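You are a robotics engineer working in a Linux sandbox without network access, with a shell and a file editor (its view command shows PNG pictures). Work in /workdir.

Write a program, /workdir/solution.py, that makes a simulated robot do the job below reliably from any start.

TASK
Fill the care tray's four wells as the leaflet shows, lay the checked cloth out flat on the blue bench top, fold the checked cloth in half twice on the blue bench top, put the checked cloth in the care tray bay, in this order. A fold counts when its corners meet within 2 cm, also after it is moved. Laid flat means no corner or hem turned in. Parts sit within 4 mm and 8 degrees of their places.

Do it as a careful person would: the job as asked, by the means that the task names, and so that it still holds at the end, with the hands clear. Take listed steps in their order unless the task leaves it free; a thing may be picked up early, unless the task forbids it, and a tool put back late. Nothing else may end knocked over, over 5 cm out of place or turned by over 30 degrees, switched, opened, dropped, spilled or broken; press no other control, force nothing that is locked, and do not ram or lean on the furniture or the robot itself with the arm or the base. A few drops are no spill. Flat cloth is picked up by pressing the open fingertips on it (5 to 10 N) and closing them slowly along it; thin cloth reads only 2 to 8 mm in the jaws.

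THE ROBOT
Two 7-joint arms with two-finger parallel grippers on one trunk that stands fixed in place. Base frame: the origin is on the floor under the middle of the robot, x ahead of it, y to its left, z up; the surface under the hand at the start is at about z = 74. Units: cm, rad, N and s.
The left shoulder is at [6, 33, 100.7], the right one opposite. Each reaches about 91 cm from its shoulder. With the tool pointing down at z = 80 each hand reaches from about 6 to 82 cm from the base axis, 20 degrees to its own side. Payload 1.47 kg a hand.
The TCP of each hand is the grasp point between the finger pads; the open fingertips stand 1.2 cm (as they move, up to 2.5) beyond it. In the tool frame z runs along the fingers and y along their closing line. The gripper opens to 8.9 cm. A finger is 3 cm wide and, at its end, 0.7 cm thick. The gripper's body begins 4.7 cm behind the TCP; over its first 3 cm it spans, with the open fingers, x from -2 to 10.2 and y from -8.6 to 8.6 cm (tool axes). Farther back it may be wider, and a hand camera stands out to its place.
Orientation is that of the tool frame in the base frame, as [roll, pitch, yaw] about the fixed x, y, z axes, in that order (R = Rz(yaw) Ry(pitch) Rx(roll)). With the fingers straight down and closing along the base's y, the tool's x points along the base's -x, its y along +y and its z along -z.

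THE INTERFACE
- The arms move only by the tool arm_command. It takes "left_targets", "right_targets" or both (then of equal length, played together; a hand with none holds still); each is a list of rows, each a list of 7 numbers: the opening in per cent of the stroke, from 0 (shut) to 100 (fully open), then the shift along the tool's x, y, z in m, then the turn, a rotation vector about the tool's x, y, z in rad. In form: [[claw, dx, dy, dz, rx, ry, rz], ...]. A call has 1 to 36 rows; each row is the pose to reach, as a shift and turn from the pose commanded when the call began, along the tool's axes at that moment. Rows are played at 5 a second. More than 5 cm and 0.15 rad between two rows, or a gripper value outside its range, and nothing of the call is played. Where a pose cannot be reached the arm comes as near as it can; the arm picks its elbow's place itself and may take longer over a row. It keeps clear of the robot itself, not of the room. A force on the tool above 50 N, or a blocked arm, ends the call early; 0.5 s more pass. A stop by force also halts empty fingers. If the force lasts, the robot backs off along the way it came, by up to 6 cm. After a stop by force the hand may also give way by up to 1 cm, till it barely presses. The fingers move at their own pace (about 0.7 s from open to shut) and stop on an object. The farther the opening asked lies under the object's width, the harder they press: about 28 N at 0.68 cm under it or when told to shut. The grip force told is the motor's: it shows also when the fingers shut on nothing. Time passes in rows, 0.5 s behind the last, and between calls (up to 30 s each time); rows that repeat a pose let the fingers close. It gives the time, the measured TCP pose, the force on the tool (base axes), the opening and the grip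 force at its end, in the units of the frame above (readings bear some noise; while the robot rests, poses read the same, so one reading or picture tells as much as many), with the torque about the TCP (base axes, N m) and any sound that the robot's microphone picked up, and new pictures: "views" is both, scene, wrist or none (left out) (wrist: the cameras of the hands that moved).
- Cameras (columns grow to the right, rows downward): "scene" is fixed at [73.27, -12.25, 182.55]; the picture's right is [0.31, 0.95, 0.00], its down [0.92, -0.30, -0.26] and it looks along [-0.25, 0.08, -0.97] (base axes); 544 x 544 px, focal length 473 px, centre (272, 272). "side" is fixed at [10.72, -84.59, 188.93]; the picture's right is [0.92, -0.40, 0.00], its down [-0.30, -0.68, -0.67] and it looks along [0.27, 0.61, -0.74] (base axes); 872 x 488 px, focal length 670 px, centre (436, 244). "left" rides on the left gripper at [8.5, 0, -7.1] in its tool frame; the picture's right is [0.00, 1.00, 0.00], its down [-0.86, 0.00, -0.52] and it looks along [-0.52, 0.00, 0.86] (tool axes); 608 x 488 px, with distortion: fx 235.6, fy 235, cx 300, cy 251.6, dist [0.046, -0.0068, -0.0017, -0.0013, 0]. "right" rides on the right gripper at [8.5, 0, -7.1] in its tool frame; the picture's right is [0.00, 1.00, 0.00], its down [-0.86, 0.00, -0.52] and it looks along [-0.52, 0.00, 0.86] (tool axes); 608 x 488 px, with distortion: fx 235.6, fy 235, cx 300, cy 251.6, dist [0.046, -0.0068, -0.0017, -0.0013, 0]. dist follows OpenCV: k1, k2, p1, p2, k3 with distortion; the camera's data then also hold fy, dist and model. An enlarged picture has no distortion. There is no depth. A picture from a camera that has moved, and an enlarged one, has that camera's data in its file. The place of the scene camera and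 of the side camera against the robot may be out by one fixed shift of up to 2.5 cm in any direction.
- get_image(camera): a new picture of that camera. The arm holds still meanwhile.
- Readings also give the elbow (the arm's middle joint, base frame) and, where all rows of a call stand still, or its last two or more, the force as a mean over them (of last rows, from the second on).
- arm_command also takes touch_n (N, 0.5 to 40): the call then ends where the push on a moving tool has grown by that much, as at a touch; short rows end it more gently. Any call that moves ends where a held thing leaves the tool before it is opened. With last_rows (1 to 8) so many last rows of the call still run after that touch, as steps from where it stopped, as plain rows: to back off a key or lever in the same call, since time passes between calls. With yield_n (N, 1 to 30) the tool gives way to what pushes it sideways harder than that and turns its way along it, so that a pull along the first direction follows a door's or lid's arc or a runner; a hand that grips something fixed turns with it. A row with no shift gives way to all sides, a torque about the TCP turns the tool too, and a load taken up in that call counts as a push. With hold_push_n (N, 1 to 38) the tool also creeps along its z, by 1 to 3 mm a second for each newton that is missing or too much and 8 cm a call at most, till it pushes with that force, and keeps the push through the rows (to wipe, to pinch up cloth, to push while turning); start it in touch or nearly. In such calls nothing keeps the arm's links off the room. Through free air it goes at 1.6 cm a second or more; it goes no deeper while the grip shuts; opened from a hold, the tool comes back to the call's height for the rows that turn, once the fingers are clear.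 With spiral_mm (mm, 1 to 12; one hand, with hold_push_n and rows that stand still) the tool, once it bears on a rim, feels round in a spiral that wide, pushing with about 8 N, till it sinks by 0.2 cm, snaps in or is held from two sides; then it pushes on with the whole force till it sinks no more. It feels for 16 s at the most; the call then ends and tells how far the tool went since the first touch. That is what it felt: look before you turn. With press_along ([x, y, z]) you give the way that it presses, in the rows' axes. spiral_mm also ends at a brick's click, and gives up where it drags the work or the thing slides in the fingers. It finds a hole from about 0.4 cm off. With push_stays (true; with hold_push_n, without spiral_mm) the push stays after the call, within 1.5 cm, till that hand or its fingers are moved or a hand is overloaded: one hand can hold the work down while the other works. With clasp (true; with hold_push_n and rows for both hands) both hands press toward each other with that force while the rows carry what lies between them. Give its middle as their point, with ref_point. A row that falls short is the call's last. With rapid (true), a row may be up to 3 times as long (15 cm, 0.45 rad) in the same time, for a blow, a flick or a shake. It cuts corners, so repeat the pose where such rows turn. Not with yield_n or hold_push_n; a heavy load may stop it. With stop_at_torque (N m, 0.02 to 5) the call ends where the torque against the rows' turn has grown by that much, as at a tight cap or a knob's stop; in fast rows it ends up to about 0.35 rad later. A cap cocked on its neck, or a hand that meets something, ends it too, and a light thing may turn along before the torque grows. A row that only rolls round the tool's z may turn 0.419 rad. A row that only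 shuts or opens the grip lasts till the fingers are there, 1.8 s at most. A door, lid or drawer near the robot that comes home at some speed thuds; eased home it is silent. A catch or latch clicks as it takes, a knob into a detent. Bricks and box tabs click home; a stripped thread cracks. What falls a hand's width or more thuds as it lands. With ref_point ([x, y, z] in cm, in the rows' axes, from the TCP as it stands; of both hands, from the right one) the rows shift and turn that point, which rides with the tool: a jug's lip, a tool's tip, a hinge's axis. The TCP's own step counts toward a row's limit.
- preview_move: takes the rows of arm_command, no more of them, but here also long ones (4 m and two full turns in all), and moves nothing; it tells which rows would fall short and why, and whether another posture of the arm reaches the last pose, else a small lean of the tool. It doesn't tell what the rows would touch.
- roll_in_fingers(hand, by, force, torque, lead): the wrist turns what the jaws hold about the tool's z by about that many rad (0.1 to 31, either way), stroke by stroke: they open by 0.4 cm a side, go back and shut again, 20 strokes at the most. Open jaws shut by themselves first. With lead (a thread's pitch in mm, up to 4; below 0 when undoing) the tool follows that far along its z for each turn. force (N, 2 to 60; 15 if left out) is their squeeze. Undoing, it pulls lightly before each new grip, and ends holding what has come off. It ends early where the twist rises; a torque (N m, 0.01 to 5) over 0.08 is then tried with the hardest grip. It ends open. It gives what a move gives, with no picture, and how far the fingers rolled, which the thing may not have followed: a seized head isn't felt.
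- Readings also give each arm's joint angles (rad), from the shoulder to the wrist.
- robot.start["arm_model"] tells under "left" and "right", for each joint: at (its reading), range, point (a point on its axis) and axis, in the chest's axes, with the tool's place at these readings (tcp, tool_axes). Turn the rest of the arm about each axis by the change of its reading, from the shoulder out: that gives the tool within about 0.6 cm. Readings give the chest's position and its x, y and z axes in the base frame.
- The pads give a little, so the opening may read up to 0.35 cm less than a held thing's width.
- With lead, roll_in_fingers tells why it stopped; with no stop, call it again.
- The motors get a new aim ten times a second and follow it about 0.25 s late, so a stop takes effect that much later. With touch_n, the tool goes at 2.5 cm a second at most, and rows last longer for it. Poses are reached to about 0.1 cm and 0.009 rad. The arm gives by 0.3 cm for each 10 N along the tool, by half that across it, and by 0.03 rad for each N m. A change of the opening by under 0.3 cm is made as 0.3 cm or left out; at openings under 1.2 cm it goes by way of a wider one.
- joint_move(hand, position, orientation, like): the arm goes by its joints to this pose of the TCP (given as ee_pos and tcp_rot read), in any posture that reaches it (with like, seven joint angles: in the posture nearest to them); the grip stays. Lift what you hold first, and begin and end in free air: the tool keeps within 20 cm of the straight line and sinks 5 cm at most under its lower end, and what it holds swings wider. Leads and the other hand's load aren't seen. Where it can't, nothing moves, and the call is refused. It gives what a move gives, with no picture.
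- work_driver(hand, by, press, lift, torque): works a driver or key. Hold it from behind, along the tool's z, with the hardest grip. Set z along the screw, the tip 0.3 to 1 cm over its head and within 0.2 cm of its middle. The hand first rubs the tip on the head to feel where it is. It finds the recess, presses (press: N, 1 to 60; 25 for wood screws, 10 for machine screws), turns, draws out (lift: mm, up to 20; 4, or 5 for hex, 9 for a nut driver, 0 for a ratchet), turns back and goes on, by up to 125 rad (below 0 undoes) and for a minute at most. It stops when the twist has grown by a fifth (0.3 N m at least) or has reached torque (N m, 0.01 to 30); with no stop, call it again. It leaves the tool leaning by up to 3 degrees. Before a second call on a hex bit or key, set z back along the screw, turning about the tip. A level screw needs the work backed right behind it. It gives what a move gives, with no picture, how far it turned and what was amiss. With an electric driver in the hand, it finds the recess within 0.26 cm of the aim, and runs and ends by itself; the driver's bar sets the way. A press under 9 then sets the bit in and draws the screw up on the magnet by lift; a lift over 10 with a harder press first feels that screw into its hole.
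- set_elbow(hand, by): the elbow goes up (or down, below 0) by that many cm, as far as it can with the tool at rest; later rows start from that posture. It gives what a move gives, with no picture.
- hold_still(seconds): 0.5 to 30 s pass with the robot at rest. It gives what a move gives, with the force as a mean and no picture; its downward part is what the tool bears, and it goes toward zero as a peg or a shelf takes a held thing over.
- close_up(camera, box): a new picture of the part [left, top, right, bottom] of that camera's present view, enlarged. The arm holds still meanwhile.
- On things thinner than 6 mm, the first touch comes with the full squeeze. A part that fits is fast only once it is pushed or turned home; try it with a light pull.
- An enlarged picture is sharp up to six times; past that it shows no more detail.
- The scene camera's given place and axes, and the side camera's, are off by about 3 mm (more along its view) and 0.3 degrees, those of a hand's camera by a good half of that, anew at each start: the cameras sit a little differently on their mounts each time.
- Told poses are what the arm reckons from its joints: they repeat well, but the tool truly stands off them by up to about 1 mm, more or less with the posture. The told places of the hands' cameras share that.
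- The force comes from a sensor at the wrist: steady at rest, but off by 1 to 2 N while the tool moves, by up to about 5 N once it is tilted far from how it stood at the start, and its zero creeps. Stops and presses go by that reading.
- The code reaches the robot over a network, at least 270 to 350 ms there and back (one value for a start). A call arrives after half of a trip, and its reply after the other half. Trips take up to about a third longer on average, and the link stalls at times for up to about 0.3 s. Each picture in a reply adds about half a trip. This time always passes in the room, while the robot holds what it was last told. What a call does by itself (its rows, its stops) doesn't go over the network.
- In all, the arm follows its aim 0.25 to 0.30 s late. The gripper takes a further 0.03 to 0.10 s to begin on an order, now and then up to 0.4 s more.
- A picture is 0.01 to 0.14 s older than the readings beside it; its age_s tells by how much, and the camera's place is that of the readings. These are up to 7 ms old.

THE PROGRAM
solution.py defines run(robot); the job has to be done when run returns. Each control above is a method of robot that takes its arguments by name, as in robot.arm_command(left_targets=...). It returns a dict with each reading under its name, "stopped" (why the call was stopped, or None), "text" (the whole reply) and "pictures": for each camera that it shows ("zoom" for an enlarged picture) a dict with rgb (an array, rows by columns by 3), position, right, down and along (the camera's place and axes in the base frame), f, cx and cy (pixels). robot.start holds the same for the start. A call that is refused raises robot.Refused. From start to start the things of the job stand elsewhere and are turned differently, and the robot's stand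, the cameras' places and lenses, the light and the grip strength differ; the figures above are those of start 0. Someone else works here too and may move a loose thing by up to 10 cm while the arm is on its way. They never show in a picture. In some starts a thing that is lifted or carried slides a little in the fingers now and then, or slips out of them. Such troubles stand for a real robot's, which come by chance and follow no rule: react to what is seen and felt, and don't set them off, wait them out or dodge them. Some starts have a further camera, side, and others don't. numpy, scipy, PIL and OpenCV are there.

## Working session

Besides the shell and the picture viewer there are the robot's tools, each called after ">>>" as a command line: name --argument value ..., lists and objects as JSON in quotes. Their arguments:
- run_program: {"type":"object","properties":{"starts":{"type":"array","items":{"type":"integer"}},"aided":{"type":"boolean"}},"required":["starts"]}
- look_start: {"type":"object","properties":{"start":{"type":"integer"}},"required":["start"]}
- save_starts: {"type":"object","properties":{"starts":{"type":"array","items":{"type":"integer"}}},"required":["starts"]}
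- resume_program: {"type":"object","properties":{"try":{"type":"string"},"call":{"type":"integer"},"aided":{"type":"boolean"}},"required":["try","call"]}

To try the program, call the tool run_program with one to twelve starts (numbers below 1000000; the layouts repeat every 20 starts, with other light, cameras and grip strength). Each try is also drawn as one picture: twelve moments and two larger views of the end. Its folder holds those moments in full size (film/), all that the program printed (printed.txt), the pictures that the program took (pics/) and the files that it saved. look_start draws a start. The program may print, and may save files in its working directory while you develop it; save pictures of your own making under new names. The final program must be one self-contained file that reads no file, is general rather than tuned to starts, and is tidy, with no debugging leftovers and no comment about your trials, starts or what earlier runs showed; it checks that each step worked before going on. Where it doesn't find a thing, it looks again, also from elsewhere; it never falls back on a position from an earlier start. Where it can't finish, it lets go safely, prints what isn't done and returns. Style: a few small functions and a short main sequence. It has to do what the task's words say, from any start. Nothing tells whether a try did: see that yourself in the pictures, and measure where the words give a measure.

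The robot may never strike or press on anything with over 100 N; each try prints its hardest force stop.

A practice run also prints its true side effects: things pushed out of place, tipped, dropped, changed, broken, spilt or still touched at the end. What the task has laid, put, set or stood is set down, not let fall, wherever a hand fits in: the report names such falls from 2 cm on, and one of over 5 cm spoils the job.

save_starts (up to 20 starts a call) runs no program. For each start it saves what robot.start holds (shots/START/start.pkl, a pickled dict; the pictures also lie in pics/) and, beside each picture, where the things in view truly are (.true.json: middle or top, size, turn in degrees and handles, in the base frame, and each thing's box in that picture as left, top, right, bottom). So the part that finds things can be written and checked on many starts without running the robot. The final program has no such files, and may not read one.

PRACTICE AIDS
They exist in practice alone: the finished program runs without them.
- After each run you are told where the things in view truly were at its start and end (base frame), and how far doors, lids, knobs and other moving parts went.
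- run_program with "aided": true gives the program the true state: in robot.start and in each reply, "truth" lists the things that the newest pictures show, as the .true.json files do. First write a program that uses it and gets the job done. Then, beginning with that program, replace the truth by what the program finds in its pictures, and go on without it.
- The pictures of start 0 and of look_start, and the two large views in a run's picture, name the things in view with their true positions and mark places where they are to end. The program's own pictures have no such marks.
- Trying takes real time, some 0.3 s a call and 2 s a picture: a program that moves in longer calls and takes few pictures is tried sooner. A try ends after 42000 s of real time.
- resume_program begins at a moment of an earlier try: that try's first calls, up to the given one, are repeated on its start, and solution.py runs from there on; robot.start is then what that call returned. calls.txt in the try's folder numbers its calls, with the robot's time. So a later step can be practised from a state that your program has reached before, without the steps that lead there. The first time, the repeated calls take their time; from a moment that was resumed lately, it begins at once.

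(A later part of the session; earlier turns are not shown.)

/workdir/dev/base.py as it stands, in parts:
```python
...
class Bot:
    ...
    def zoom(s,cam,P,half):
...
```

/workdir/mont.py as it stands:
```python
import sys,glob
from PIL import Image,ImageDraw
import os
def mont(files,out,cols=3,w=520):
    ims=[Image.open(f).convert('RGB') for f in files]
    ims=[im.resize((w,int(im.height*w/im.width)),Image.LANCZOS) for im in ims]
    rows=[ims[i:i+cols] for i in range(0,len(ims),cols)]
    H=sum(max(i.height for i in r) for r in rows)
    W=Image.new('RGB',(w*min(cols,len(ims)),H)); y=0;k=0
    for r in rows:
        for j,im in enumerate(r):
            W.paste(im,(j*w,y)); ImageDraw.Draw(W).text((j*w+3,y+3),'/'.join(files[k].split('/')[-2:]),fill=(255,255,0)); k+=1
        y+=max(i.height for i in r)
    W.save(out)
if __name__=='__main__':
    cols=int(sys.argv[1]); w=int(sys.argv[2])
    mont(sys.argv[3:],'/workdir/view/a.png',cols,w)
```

View /workdir/view/a.png

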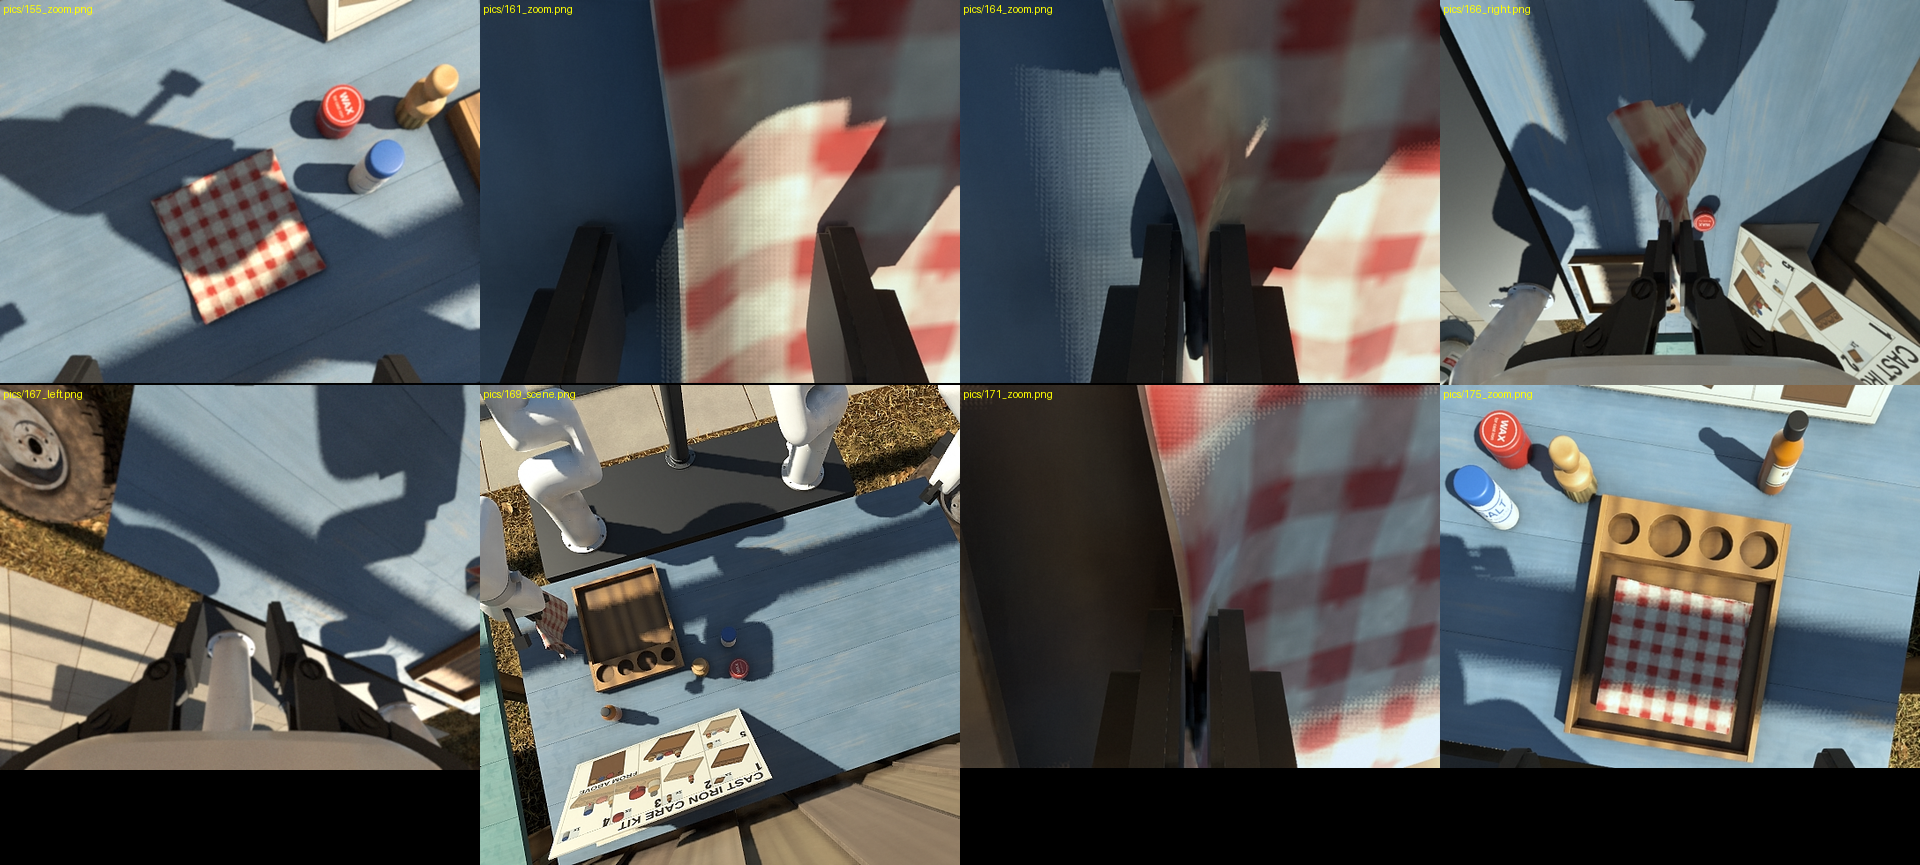

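```bash
cd /workdir && ls && cat src/m0_head.py src/m1_motion.py
```

```text
dev
last.sh
mk.sh
mont.py
pics
runs
shots
solution.py
src
start0
view
"""Fill the care tray, spread the checked cloth, fold it twice and lay it in the tray's bay.

Lengths are in cm, angles in degrees, heights are counted from the bench top.
"""
import cv2
import numpy as np
from scipy import ndimage, optimize
from scipy.spatial.transform import Rotation

BENCH_Z = 74.0
HANDS = ("left", "right")
SIDE = {"left": 1, "right": -1}
SHOULDER = {"left": np.array([6.0, 33.0, 100.7]), "right": np.array([6.0, -33.0, 100.7])}
FINGERTIP = 2.5      # how far the fingertips stand beyond the TCP
STROKE = 8.88        # the jaws' full opening


class Trouble(Exception):
    """A step cannot be finished."""


# ---------------------------------------------------------------- geometry

def heading(angle):
    return np.array([np.cos(np.radians(angle)), np.sin(np.radians(angle))])


def angle_of(v):
    return float(np.degrees(np.arctan2(v[1], v[0])))


def wrap(angle, period=360):
    return (angle + period / 2) % period - period / 2


def length(v):
    return float(np.linalg.norm(v))


def unit(v):
    return np.asarray(v, float) / max(length(v), 1e-9)


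def bearing(hand, xy):
    """The direction in which a place lies from a hand's shoulder."""
    return angle_of(np.asarray(xy[:2]) - SHOULDER[hand][:2])


def spot(xy, height, yaw, grip, lean=(0, 0)):
    """A hand's pose: where its fingertips are, which way its camera side faces,
    its opening in per cent, and by how much its fingers lean toward x and y."""
    return np.array([xy[0], xy[1], height, yaw, grip, lean[0], lean[1]], float)


def tool_pose(s):
    """The TCP's position and axes at a spot."""
    upright = Rotation.from_euler("xyz", [180, 0, s[3]], degrees=True)
    axes = (Rotation.from_rotvec([s[6], -s[5], 0], degrees=True) * upright).as_matrix()
    return np.array([s[0], s[1], BENCH_Z + s[2]]) - FINGERTIP * axes[:, 2], axes


def within_reach(hand, s):
    position, axes = tool_pose(s)
    arm = position - 24.7 * axes[:, 2] - SHOULDER[hand]
    sideways = unit(arm - (arm @ axes[:, 2]) * axes[:, 2])
    return length(arm - 7.6 * sideways) < 62.5


def reaching(hand, s):
    """The spot with its fingers leaning outward as far as the arm's reach needs."""
    s = s.copy()
    for _ in range(50):
        if within_reach(hand, s):
            break
        s[5:] += heading(bearing(hand, s))
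    return s


def posture(model, chest, position, axes):
    """Joint angles that reach a pose with the elbow up."""
    points = np.array(model["point"]) + chest
    joints = np.array(model["axis"])
    aim = np.radians(angle_of(position - points[0]))
    turn = wrap(np.arctan2(axes[1, 0], axes[0, 0]) - aim, 2 * np.pi)
    low, high = np.array(model["range"]).T + [[0.05], [-0.05]]

    def miss(q):
        tcp = np.array(model["tcp"]) + chest
        tool = np.array(model["tool_axes"]).T
        for i in reversed(range(7)):
            step = Rotation.from_rotvec(joints[i] * (q[i] - model["at"][i])).as_matrix()
            tcp, tool = points[i] + step @ (tcp - points[i]), step @ tool
        return np.r_[(tcp - position) / 30, Rotation.from_matrix(tool @ axes.T).as_rotvec(), 0.02 * q[2]]

    guess = np.array([aim, 0, 0, 1.6, 0, 1.5, -turn]) * [joints[0, 2], 1, 1, 1, 1, 1, joints[0, 2]]
    return optimize.least_squares(miss, np.clip(guess, low, high), bounds=(low, high)).x


# ---------------------------------------------------------------- moving

class Rig:
    """The robot with its newest readings."""

    def __init__(self, robot):
        self.robot = robot
        self.now = robot.start
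        self.grip = {h: round(100 * min(1, self.opening(h) / STROKE)) * (self.opening(h) > 1.2) for h in HANDS}

    def call(self, control, **arguments):
        reply = getattr(self.robot, control)(**arguments)
        if "left_ee_pos" in reply:
            self.now = reply
        return reply

    def opening(self, hand):
        return self.now[hand + "_opening"]

    def force(self, hand):
        return np.array(self.now[hand + "_force"])

    def pose(self, hand):
        axes = Rotation.from_euler("xyz", self.now[hand + "_tcp_rot"]).as_matrix()
        return np.array(self.now[hand + "_ee_pos"], float), axes

    def at(self, hand):
        """The hand's present spot; its yaw tells how far the wrist is wound up."""
        position, axes = self.pose(hand)
        tip = position + FINGERTIP * axes[:, 2]
        lean = unit(axes[:2, 2]) * np.degrees(np.arccos(np.clip(-axes[2, 2], -1, 1)))
        yaw = angle_of(Rotation.from_rotvec([-lean[1], lean[0], 0], degrees=True).apply(axes[:, 0]))
        wound = bearing(hand, tip) + SIDE[hand] * np.degrees(self.now[hand + "_joint angles"][6])
        return spot(tip, tip[2] - BENCH_Z, wound + wrap(yaw - wound), self.grip[hand], lean)

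    def shifted(self, hand, by=(0, 0), up=0, grip=None):
        s = self.at(hand)
        s[:3] += [by[0], by[1], up]
        s[4] = s[4] if grip is None else grip
        return s

    def play(self, paths, **options):
        """Plays one spot a row. True if every hand got to its last one."""
        for first in range(0, len(next(iter(paths.values()))), 36):
            rows = {}
            for hand, path in paths.items():
                origin, frame = self.pose(hand)
                poses = [(s[4], *tool_pose(s)) for s in path[first:first + 36]]
                rows[hand + "_targets"] = [
                    [float(grip), *(frame.T @ (p - origin) / 100).tolist(),
                     *Rotation.from_matrix(frame.T @ axes).as_rotvec().tolist()] for grip, p, axes in poses]
                self.grip[hand] = poses[-1][0]
            if self.call("arm_command", **rows, **options)["stopped"]:
                return False
            if "hold_push_n" not in options and any(
                    length(self.pose(h)[0] - tool_pose(path[first:first + 36][-1])[0]) > 0.8
                    for h, path in paths.items()):
                return False
        return True

    def move(self, ways, step=4.0, rest=0, **options):
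        """Takes each hand through its list of spots, the hands in step with each other."""
        last = {hand: self.at(hand) for hand in ways}
        paths = {hand: [] for hand in ways}
        for targets in zip(*ways.values()):
            goal = {hand: reaching(hand, s) for hand, s in zip(ways, targets)}
            count = 1
            for hand, s in goal.items():
                s[3] = bearing(hand, s) + wrap(s[3] - bearing(hand, s))
                change = s - last[hand]
                count = max(count, length(change[:3]) / step, (abs(change[3]) + length(change[5:])) / 7.5)
            shares = np.linspace(0, 1, int(np.ceil(count)) + 1)[1:]
            for hand, s in goal.items():
                paths[hand] += [last[hand] + share * (s - last[hand]) for share in shares]
            last = goal
        return self.play({hand: path + path[-1:] * rest for hand, path in paths.items()}, **options)

    def swing(self, hand, s):
        """Takes a hand to a spot by its joints, which also brings the elbow back up."""
        position, axes = tool_pose(reaching(hand, s))
        like = posture(self.robot.start["arm_model"][hand], np.array(self.now["chest position"]), position, axes)
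        try:
            self.call("joint_move", hand=hand, position=position.tolist(), like=like.tolist(),
                      orientation=Rotation.from_matrix(axes).as_euler("xyz").tolist())
        except self.robot.Refused:
            return False
        return self.grip[hand] == s[4] or self.move({hand: [s]})
```

```bash
cd /workdir && cat dev/dbg.py dev/lib4.py dev/e10.py dev/e13.py dev/e5.py; cat mk.sh last.sh dev/ortho.py; ls dev src runs
```

```text
# ---- debugging helpers (not part of the final program)
_call=Rig.call
def _dbg_call(self,control,**a):
    r=_call(self,control,**a)
    if r.get('truth'): self.truth=r['truth']
    if r.get('stopped'): print('   STOP t=%s'%r.get('t'),r['stopped'][:110])
    sh=[k+': '+str(v)[:110] for k,v in r.items() if 'short' in k]
    if sh and control!='preview_move': print('   SHORT',sh)
    return r
Rig.call=_dbg_call
def tr(rig,name='checked cloth'):
    return [t for t in getattr(rig,'truth',None) or rig.robot.start['truth'] if t['name']==name][0]
def cc(rig,tag=''):
    c=tr(rig); print('  ',tag,'t',rig.now['t'],'corners',c['own_corners'],'open',c['lies_open'],'top',c['top_z']); return np.array(c['own_corners'])[:,:2]
def info(rig,hs=HANDS,tag=''):
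    for h in hs: print('  ',tag,h,np.round(rig.at(h),1).tolist(),'F',rig.now[h+'_force'],'open',rig.opening(h),'ff',rig.now[h+'_finger_force'],'q',np.round(rig.now[h+'_joint angles'],1).tolist())
def fz(rig,hs=HANDS):
    for h in hs: rig.call('close_up',camera=h,box=[200,190,400,340])
def top(rig,h,xy):
    a=bearing(h,xy)
    if not rig.move({h:[spot(np.array(xy)-10.3*heading(a),30.4,a,100,31*heading(a))]}): print('top short')
    return rig.call('close_up',camera=h,box=[130,30,470,310])['pictures']['zoom']
def pinch(rig,places,opening=45,force=6):
    ok=rig.move({h:[spot(xy,14,yaw,opening),spot(xy,0.5,yaw,opening)] for h,(xy,yaw) in places.items()})
    assert ok
    gs=[opening]*3+list(np.arange(opening-7,14,-7))+[0]*4
    rig.play({h:[spot(xy,0.5,yaw,g) for g in gs] for h,(xy,yaw) in places.items()},hold_push_n=force)
    info(rig,places,'pinch')
    rig.move({h:[rig.shifted(h,up=0.3)] for h in places},rest=2); info(rig,places,'squeezed')
def pair(c,th,w,z,grip=0,lean=(0,0)):
    return {'left':spot(c+w*heading(th),z,th,grip,lean),'right':spot(c-w*heading(th),z,th-180,grip,lean)}
def together(rig,steps,**kw):
    ok=rig.move({h:[s[h] for s in steps] for h in steps[0]},**kw)
    if not ok: print('FAILED MOVE'); info(rig); raise SystemExit
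def release(rig,hs,g=30):
    rig.move({h:[rig.shifted(h,grip=g)] for h in hs},rest=1)
    rig.move({h:[rig.shifted(h,-8*rig.pose(h)[1][:2,2],8)] for h in hs},step=2)
def fold(rig,L,R_,opening,centre,th2,head):
    th=angle_of(L-R_); c=(L+R_)/2; w=length(L-R_)/2; d=heading(head)
    together(rig,[pair(c,th,max(w,14),20,opening)])
    pinch(rig,{'left':(L,th),'right':(R_,th-180)},opening); fz(rig)
    end=centre+7*d
    together(rig,[pair(c,th,w,4),pair(c,th,w,20),pair(end-22*d,th2,w,20),pair(end-22*d,th2,w,17)],step=2.5,rest=3); cc(rig,'hang')
    together(rig,[pair(end-14*d,th2,w,12.5,0,-10*d),pair(end-3*d,th2,w,2.3,0,-25*d),pair(end,th2,w,1.3,0,-25*d)],step=2); cc(rig,'laid')
    release(rig,HANDS)
    rig.move({'left':[spot((45,40),25,40,45)],'right':[spot((45,-15),25,-40,45)]})
    top(rig,'left',centre); info(rig); return cc(rig,'free')
def pinch(rig,places,opening=45,force=6):
    ok=rig.move({h:[spot(xy,14,yaw,opening),spot(xy,0.5,yaw,opening)] for h,(xy,yaw) in places.items()})
    assert ok
    gs=[opening]*3+list(np.arange(opening-7,14,-7))+[0]*4
    rig.play({h:[spot(xy,0.5,yaw,g) for g in gs] for h,(xy,yaw) in places.items()},hold_push_n=force)
    info(rig,places,'pinch')
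    rig.move({h:[rig.shifted(h,up=0.3)] for h in places},rest=2); info(rig,places,'squeezed')
def pair(c,th,w,z,grip=0,lean=(0,0)):
    return {'left':spot(c+w*heading(th),z,th,grip,lean),'right':spot(c-w*heading(th),z,th-180,grip,lean)}
def together(rig,steps,**kw):
    ok=rig.move({h:[s[h] for s in steps] for h in steps[0]},**kw)
    if not ok: print('FAILED MOVE'); info(rig); raise SystemExit
def release(rig,hs,g=30):
    rig.move({h:[rig.shifted(h,grip=g)] for h in hs},rest=1)
    rig.move({h:[rig.shifted(h,-8*rig.pose(h)[1][:2,2],8)] for h in hs},step=2)
def fold(rig,L,R_,opening,centre,th2,head):
    th=angle_of(L-R_); c=(L+R_)/2; w=length(L-R_)/2; d=heading(head)
    together(rig,[pair(c,th,max(w,14),20,opening)])
    pinch(rig,{'left':(L,th),'right':(R_,th-180)},opening); fz(rig)
    end=centre+7*d
    together(rig,[pair(c,th,w,4),pair(c,th,w,20),pair(end-22*d,th2,w,20),pair(end-22*d,th2,w,17)],step=2.5,rest=3); cc(rig,'hang')
    together(rig,[pair(end-14*d,th2,w,12.5,0,-10*d),pair(end-3*d,th2,w,2.3,0,-25*d),pair(end,th2,w,1.3,0,-25*d)],step=2); cc(rig,'laid')
    release(rig,HANDS)
    rig.move({'left':[spot((45,40),25,40,45)],'right':[spot((45,-15),25,-40,45)]})
    top(rig,'left',centre); info(rig); return cc(rig,'free')
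def run(robot):
    rig=Rig(robot); k=cc(rig)
    print(rig.swing('left',spot((48,35),22,60,45)),rig.swing('right',spot((48,-10),22,-60,45))); info(rig)
    L=(k[0]+k[3])/2; R_=(k[1]+k[2])/2; e=unit(L-R_)
    k=fold(rig,L-2*e,R_+2*e,45,np.array([50,21.]),145,235)
    m=k.mean(0); d=heading(235); q=np.array(tr(rig)['corners'])[:,:2]; f=q[np.argsort(q@d)[2:]].mean(0); u=unit(m-f); print(m,f)
    k=fold(rig,m-1.7*u,f+2.0*u,59,np.array([48,14.]),90,180)
def run(robot):
    rig=Rig(robot); k=cc(rig); h='right'
    rig.swing('left',spot((35,48),25,30,45))
    rig.swing('right',spot((45,5),22,80,45))
    E=np.array([39.6,14.1]); out=heading(180); yaw=90; op=45
    pin=E-3.0*out; lean=-5*out
    S=lambda g,z: spot(pin+out*g/100*STROKE/2,z,yaw,g,lean)
    rig.move({h:[S(op,8),S(op,1.0)]})
    rig.play({h:[S(op,1.0)]*5},hold_push_n=6); info(rig,[h],'press'); fz(rig,[h]); print(rig.now['right_wrist_torque'])
    z=rig.at(h)[2]
    rig.play({h:[S(g,z) for g in [op,38,31,24,17,0,0,0,0]]},hold_push_n=6); info(rig,[h],'pinch'); fz(rig,[h]); cc(rig); print(tr(rig)['corners'])
    g=pin
    rig.move({h:[spot(g,4,yaw,0),spot(g-7*out,15,yaw,0),spot(g-7*out,28,yaw,0)]},step=2.5); cc(rig); info(rig,['right']); rig.call('get_image',camera='right'); rig.call('get_image',camera='left')
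    if np.array(tr(rig)['own_corners'])[:,2].min()<80: return
    bay=np.array([33.5,-28]); d=heading(90)
    W=lambda a,z,t=0: spot(bay+a*d,0.6+z,0,0,-t*d)
    rig.move({h:[W(-16,28),W(-16,19)]},step=3,rest=3); cc(rig); rig.call('get_image',camera='scene')
    rig.move({h:[W(-8,13.5),W(4,2.5,15),W(6.5,1.3,20)]},step=2); cc(rig); fz(rig,['right'])
    release(rig,['right'],30)
    top(rig,'right',bay+[4,0]); cc(rig); print(tr(rig))
SLOW=(45,45,45,38,31,24,17,0,0,0,0)
def look2(b,xy):
    b.go(step=4,left=[([xy[0],xy[1]+16,Z+22],down(60),45)],right=[([45,-15,Z+25],down(-90),45)])
    top(b,'left',xy); return cc(b)[:,:2]
def wipe(b,L,R_,v,force=4):
    th=ang(L-R_); spec={'left':(L,down(th)),'right':(R_,down(th-180))}
    b.go(**{h:[([*xy,Z+12],R,45),([*xy,Z+2.9],R,45)] for h,(xy,R) in spec.items()})
    e=unit(L-R_)
    b.play({h:[(b.pose(h)[0]+np.r_[(v+sg*0.5*e)*f,0],spec[h][1],45) for f in (0,0,0,.15,.3,.5,.7,.85,1,1)] for h,sg in (('left',1),('right',-1))},hold_push_n=force)
    for h in BOTH: b.info(h,'wipe')
    b.go(step=3,**{h:[(b.pose(h)[0]+[0,0,10],)] for h in BOTH})
def rel(b,hs,g=30):
    b.go(**{h:[(None,None,g)] for h in hs},hold=1)
    b.go(step=2,**{h:[(b.pose(h)[0]-8*b.pose(h)[1][:,2],)] for h in hs})
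def run(robot):
    b=Bot(robot)
    k=cc(b)[:,:2]
    c,th,w=hem(b,k[0],k[1],1,3.2); w-=0.1; fz(b)
    duo(b,(0,19),90,w,[(41,6,0,0),(47,20,0,0),(55,34,0,0),(69,34,0,0),(69,32,0,0)],0,step=3.5,hold=3); cc(b); fz(b)
    duo(b,(0,19),90,w,[(56,24,0,0),(35,4,0,0),(32,3,0,0),(32,0.4,0,0)],0,step=2); cc(b); fz(b)
    rel(b,BOTH,45)
    k=look2(b,(46,19))
    e=unit(k[3]-k[2]); n=np.array([e[1],-e[0]])
    wipe(b,k[3]-1.7*e-2.6*n,k[2]+1.7*e-2.6*n,n*8)
    k=look2(b,(50,19))
    L=(k[0]+k[3])/2; Rr=(k[1]+k[2])/2; e=unit(L-Rr)
    c,th,w=grab(b,L-2*e,Rr+2*e)
    duo(b,c,th,w,[(0,4,0,0),(0,19,0,0),(-10,19,0,0),(-10,17,0,0)],th+90,step=2.5,hold=3); cc(b)
    duo(b,c,th,w,[(-2,12.5,10,0),(9,2,25,0),(12,1.2,25,0)],th+90,step=2)
    rel(b,BOTH,25)
    k=look2(b,c)
#!/bin/bash
cat "$@" > /workdir/solution.py
#!/bin/bash
# montage of the newest run's pictures: last.sh cols width [pattern]
cd /workdir; d=$(ls -d runs/* | sort -V | tail -1); python3 mont.py $1 $2 $(ls $d/pics/*${3}*.png | grep -v /000_); echo $d; date
import sys,json,numpy as np,cv2
from PIL import Image
def ortho(f,x0,x1,y0,y1,z=74.1,s=22):
    j=json.load(open(f[:-4]+'.json')); im=np.array(Image.open(f).convert('RGB'))
    X,Y=np.meshgrid(np.arange(x1,x0,-1/s),np.arange(y1,y0,-1/s),indexing='ij')
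    d=np.stack([X,Y,np.full_like(X,z)],-1)-j['position']; w=d@j['along']
    u=j['cx']+j['f']*(d@j['right'])/w; v=j['cy']+j['f']*(d@j['down'])/w
    o=cv2.remap(im,(u-.5).astype('f4'),(v-.5).astype('f4'),cv2.INTER_CUBIC)
    o=(255*(o/255.)**0.7).astype('u1')
    for x in range(int(np.ceil(x0/5)*5),int(x1),5): r=int((x1-x)*s); cv2.line(o,(0,r),(14,r),(255,255,0)); cv2.putText(o,str(x),(16,r+4),0,.4,(255,255,0))
    for y in range(int(np.ceil(y0/5)*5),int(y1),5): c=int((y1-y)*s); cv2.line(o,(c,0),(c,14),(255,255,0)); cv2.putText(o,str(y),(c-8,26),0,.4,(255,255,0))
    return o
if __name__=='__main__':
    b=list(map(float,sys.argv[1:5])); fs=sys.argv[5:]
    s=min(22,1800/len(fs)/(b[3]-b[2]))
    Image.fromarray(np.hstack([ortho(f,*b,s=s) for f in fs])).save('/workdir/view/a.png')
dev:
base.py
dbg.py
e1.py
e10.py
e11.py
e12.py
e13.py
e2.py
e3.py
e4.py
e5.py
e6.py
e7.py
e8.py
e9.py
kin.py
lib2.py
lib3.py
lib4.py
ortho.py

runs:
002_start5
003_start0
004_start0
005_start0
006_start0
007_start0
008_start0
009_start0
010_start0
011_start0
012_start0
013_start0
014_start0
015_start0
016_start0
017_start0
018_start0
019_start0
020_start0
021_start0
022_start0
023_start0
024_start0
025_start0
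026_start0
027_start0
028_start0

src:
m0_head.py
m1_motion.py
```

```bash
cd /workdir
cat shots/0/pics/*scene.true.json | python3 -m json.tool | head -220 | tr -d '\n ' ; echo; ls shots/0/pics shots/1/pics; python3 mont.py 5 380 $(for i in $(seq 0 19); do ls shots/$i/pics/*scene.png; done)
```

```text
{"time_s":0.0,"things":[{"name":"flaxoilbottle","centre":[57.7,-36.8,78.9],"size":[3.6,3.6,9.9],"yaw":-12.0,"tilt":0,"foot_top_z":[74.0,83.9],"box":[137,363,161,381]},{"name":"waxtin","centre":[56.4,-3.4,75.7],"size":[5.0,5.0,3.4],"yaw":177.0,"tilt":0,"foot_top_z":[74.0,77.4],"box":[282,310,305,334]},{"name":"scouringsaltjar","centre":[47.9,-3.6,77.5],"size":[3.9,3.9,7.0],"yaw":-53.0,"tilt":0,"foot_top_z":[74.0,81.0],"box":[273,274,291,297]},{"name":"potbrush","centre":[53.1,-12.7,77.5],"size":[4.4,4.4,7.1],"yaw":180.0,"tilt":0,"foot_top_z":[74.0,81.1],"box":[240,309,260,331]},{"name":"checkedcloth","centre":[46.1,40.6,75.6],"corners":[[59.0,38.7,75.5],[39.5,49.8,75.1],[33.6,39.7,74.9],[52.3,32.2,77.3]],"top_z":80.7,"own_corners":[[41.1,45.5,74.1],[33.6,39.7,74.9],[54.0,40.8,74.1],[52.5,50.4,74.1]],"lies_open":0.29,"box":[420,183,501,282]},{"name":"bluebenchtop","top":[53.0,5.0,74.0],"size":[124.0,69.0],"yaw":-90.0},{"name":"caretraybay","top":[33.5,-28.0,74.6],"size":[21.5,21.5],"yaw":-90.0},{"name":"caretray","centre":[36.6,-28.0,75.4],"size":[23.1,29.2,2.8],"yaw":-90.0,"tilt":0,"foot_top_z":[74.0,76.8],"box":[103,216,232,349]},{"name":"leaflet","centre":[75.8,-27.3,87.3
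shots/0/pics:
000_left.json
000_left.png
000_left.true.json
000_right.json
000_right.png
000_right.true.json
000_scene.json
000_scene.png
000_scene.true.json
000_side.json
000_side.png
000_side.true.json

shots/1/pics:
000_left.json
000_left.png
000_left.true.json
000_right.json
000_right.png
000_right.true.json
000_scene.json
000_scene.png
000_scene.true.json
000_side.json
000_side.png
000_side.true.json
```

View /workdir/view/a.png

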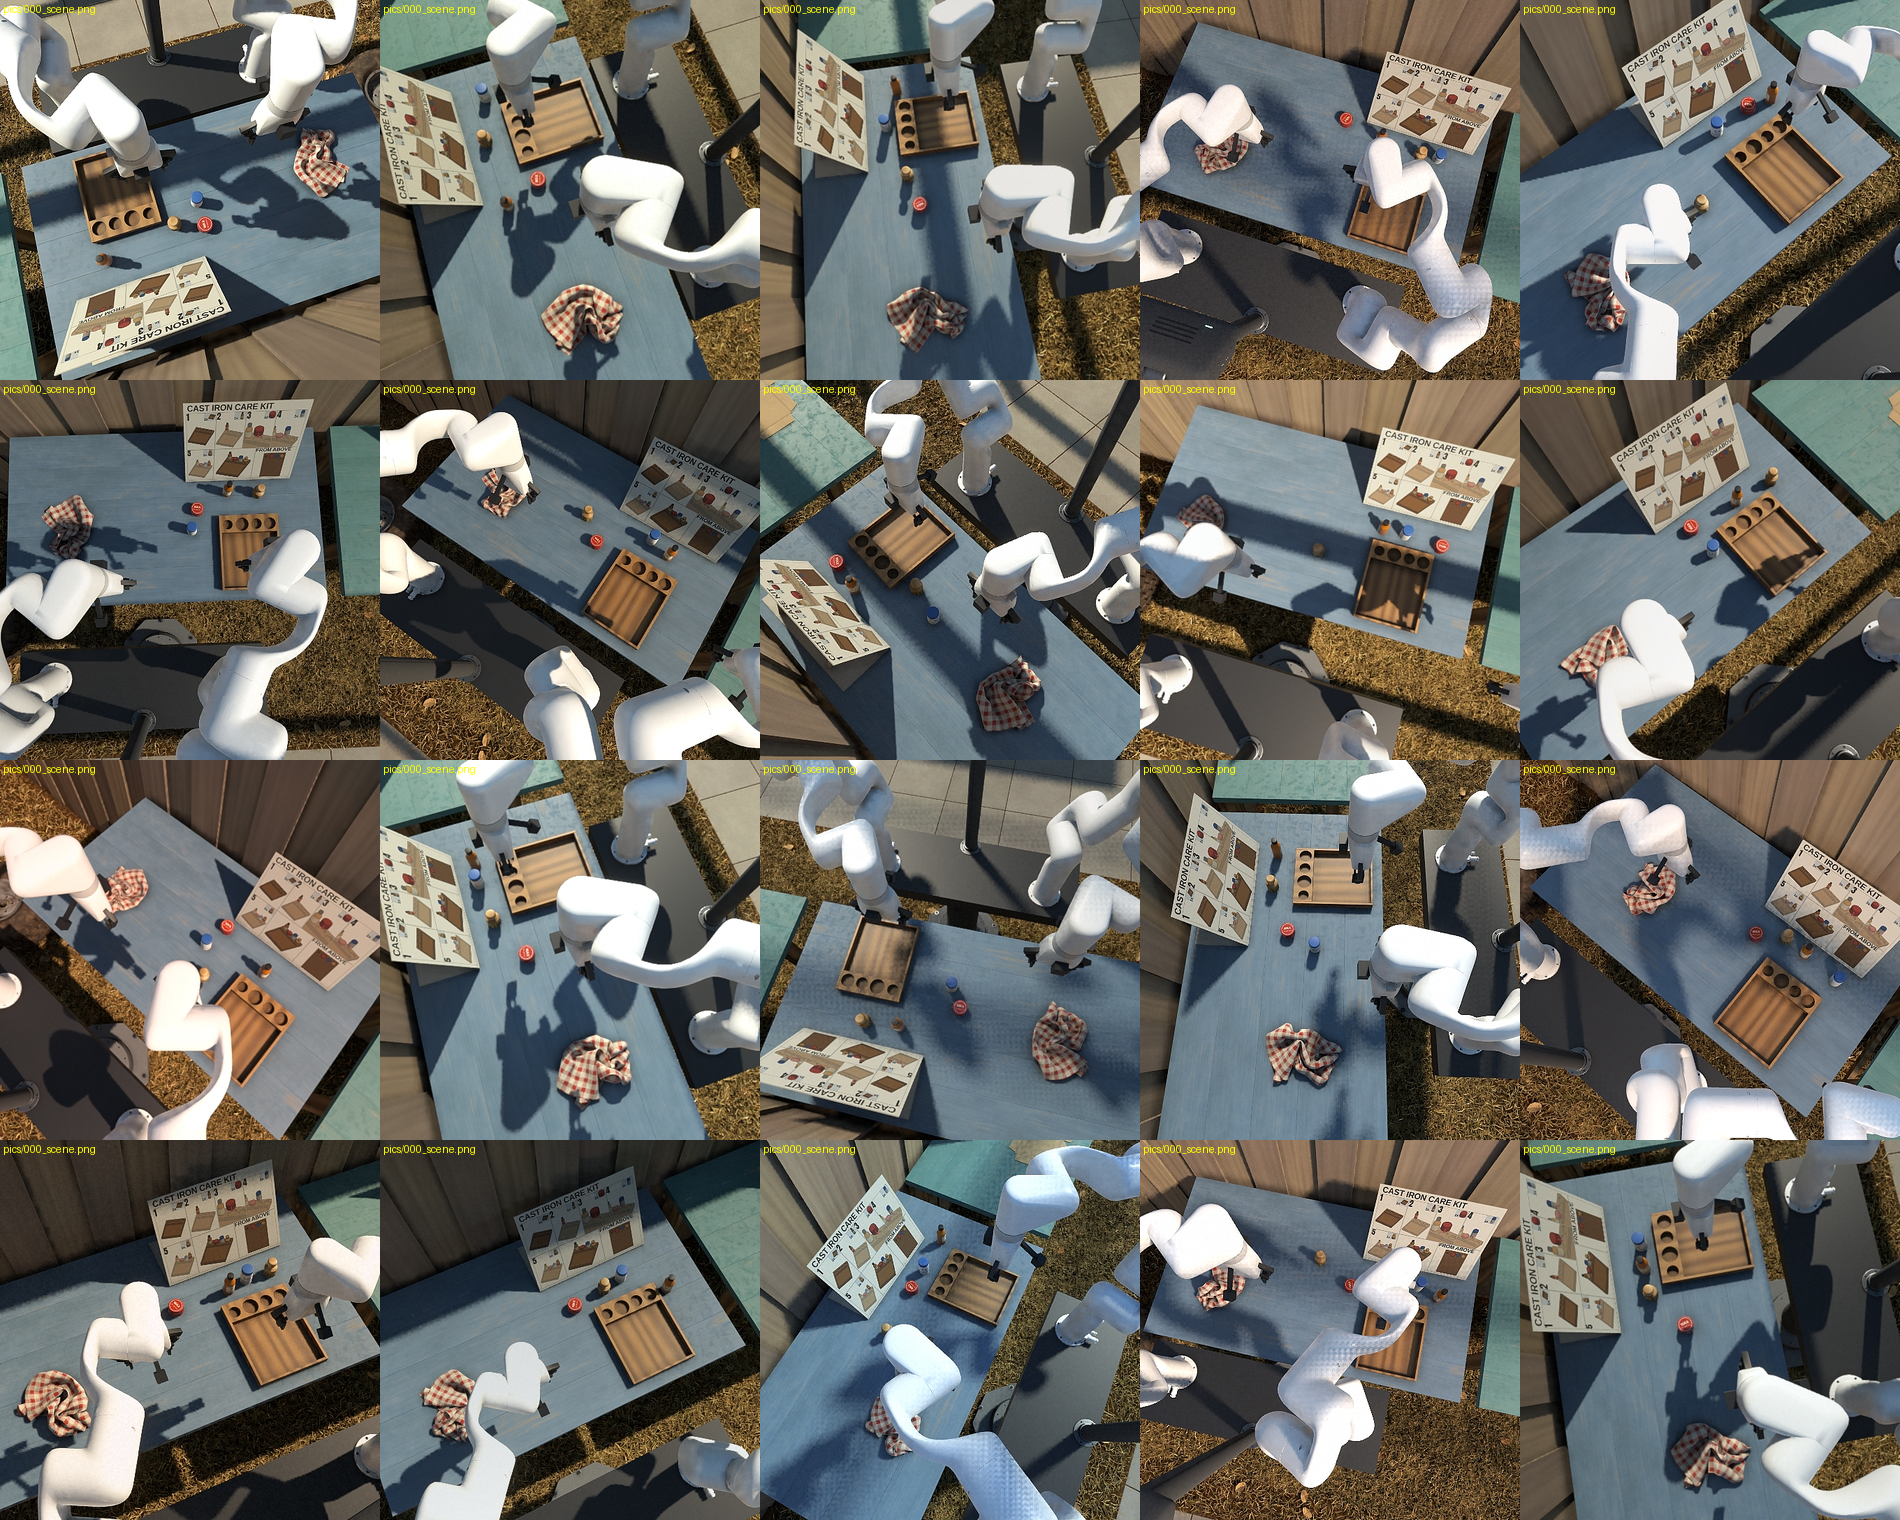

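```bash
cd /workdir && python3 - <<'E'
import pickle,numpy as np,json,glob
from scipy.spatial.transform import Rotation as R
for i in range(20):
    s=pickle.load(open(f'shots/{i}/start.pkl','rb'))
    p=s['pictures']['right']; Rm=R.from_euler('xyz',s['right_tcp_rot']).as_matrix()
    T={}
    for f in glob.glob(f'shots/{i}/pics/*.true.json'):
        for t in json.load(open(f))['things']: T[t['name']]=t
    b=np.array(T['blue bench top']['top'][:2])
    print(i,np.round(Rm.T@(np.array(p['position'])-s['right_ee_pos']),1),np.round(Rm.T@p['along'],2),round(p['f']),round(p['cx']),round(p['cy']),p['rgb'].shape[:2],'bench',b,' '.join(str(np.round(np.array(T[n]['centre'][:2])-b,0).astype(int).tolist()).replace(' ','') if n in T else '-' for n in ['flax oil bottle','wax tin','scouring salt jar','pot brush','leaflet','checked cloth']), T['leaflet']['size'],T['leaflet']['yaw'], np.round(s['left_ee_pos']),np.round(s['right_ee_pos']))
print(p.keys())
E
cat runs/028_start0/pics/*zoom.json | tail -1; python3 -c "
from PIL import Image;import glob
for f in sorted(glob.glob('/workdir/runs/028_start0/pics/*zoom.png'))[-3:]: print(f,Image.open(f).size)"
```

```text
0 [ 8.5  0.1 -6.9] [-0.52  0.    0.86] 236 300 252 (488, 608) bench [53.  5.] [5,-42] [3,-8] [-5,-9] [0,-18] [23,-32] [-7,36] [42.0, 19.3, 26.5] -89.0 [ 43.  16. 106.] [ 43. -16. 104.]
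1 [ 8.5 -0.  -7. ] [-0.52 -0.    0.86] 236 300 252 (488, 608) bench [53.  5.] [6,-10] [-6,-15] [2,-49] [7,-33] [23,-34] [-7,30] [42.0, 19.3, 26.5] -90.0 [ 38.  11. 109.] [ 45. -23.  99.]
{"position": [40.8, 17.4, 116.92], "right": [-0.4131, -0.9107, 0.0039], "down": [-0.9107, 0.4131, 0.0065], "along": [-0.0076, -0.0009, -1.0], "f": 420.6, "cx": 303.1, "cy": 381.9, "age_s": 0.089}{"position": [39.9, 22.65, 83.53], "right": [0.9967, 0.0019, 0.0812], "down": [-0.0404, -0.8562, 0.5151], "along": [0.0705, -0.5167, -0.8533], "f": 721.8, "cx": 303.4, "cy": 202.1, "age_s": 0.074}{"position": [41.61, 22.86, 83.71], "right": [0.995, -0.0039, 0.0995], "down": [-0.0546, -0.8565, 0.5132], "along": [0.0833, -0.5161, -0.8524], "f": 721.8, "cx": 303.4, "cy": 202.1, "age_s": 0.1}{"position": [41.98, -18.16, 84.91], "right": [0.0018, -0.9428, 0.3334], "down": [-0.856, 0.1709, 0.488], "along": [-0.5171, -0.2862, -0.8067], "f": 721.8, "cx": 303.4, "cy": 202.1, "age_s": 0.092}{"position": [29.54, -29.29, 116.8], "right": [0.159, -0.9873, -0.0024], "down": [-0.9873, -0.159, 0.0005], "along": [-0.0009, 0.0022, -1.0], "f": 420.6, "cx": 303.1, "cy": 381.9, "age_s": 0.078}/workdir/runs/028_start0/pics/164_zoom.png (608, 486)
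/workdir/runs/028_start0/pics/171_zoom.png (608, 486)
/workdir/runs/028_start0/pics/175_zoom.png (608, 486)Traceback (most recent call last):
  File "<stdin>", line 10, in <module>
KeyError: 'leaflet'
```

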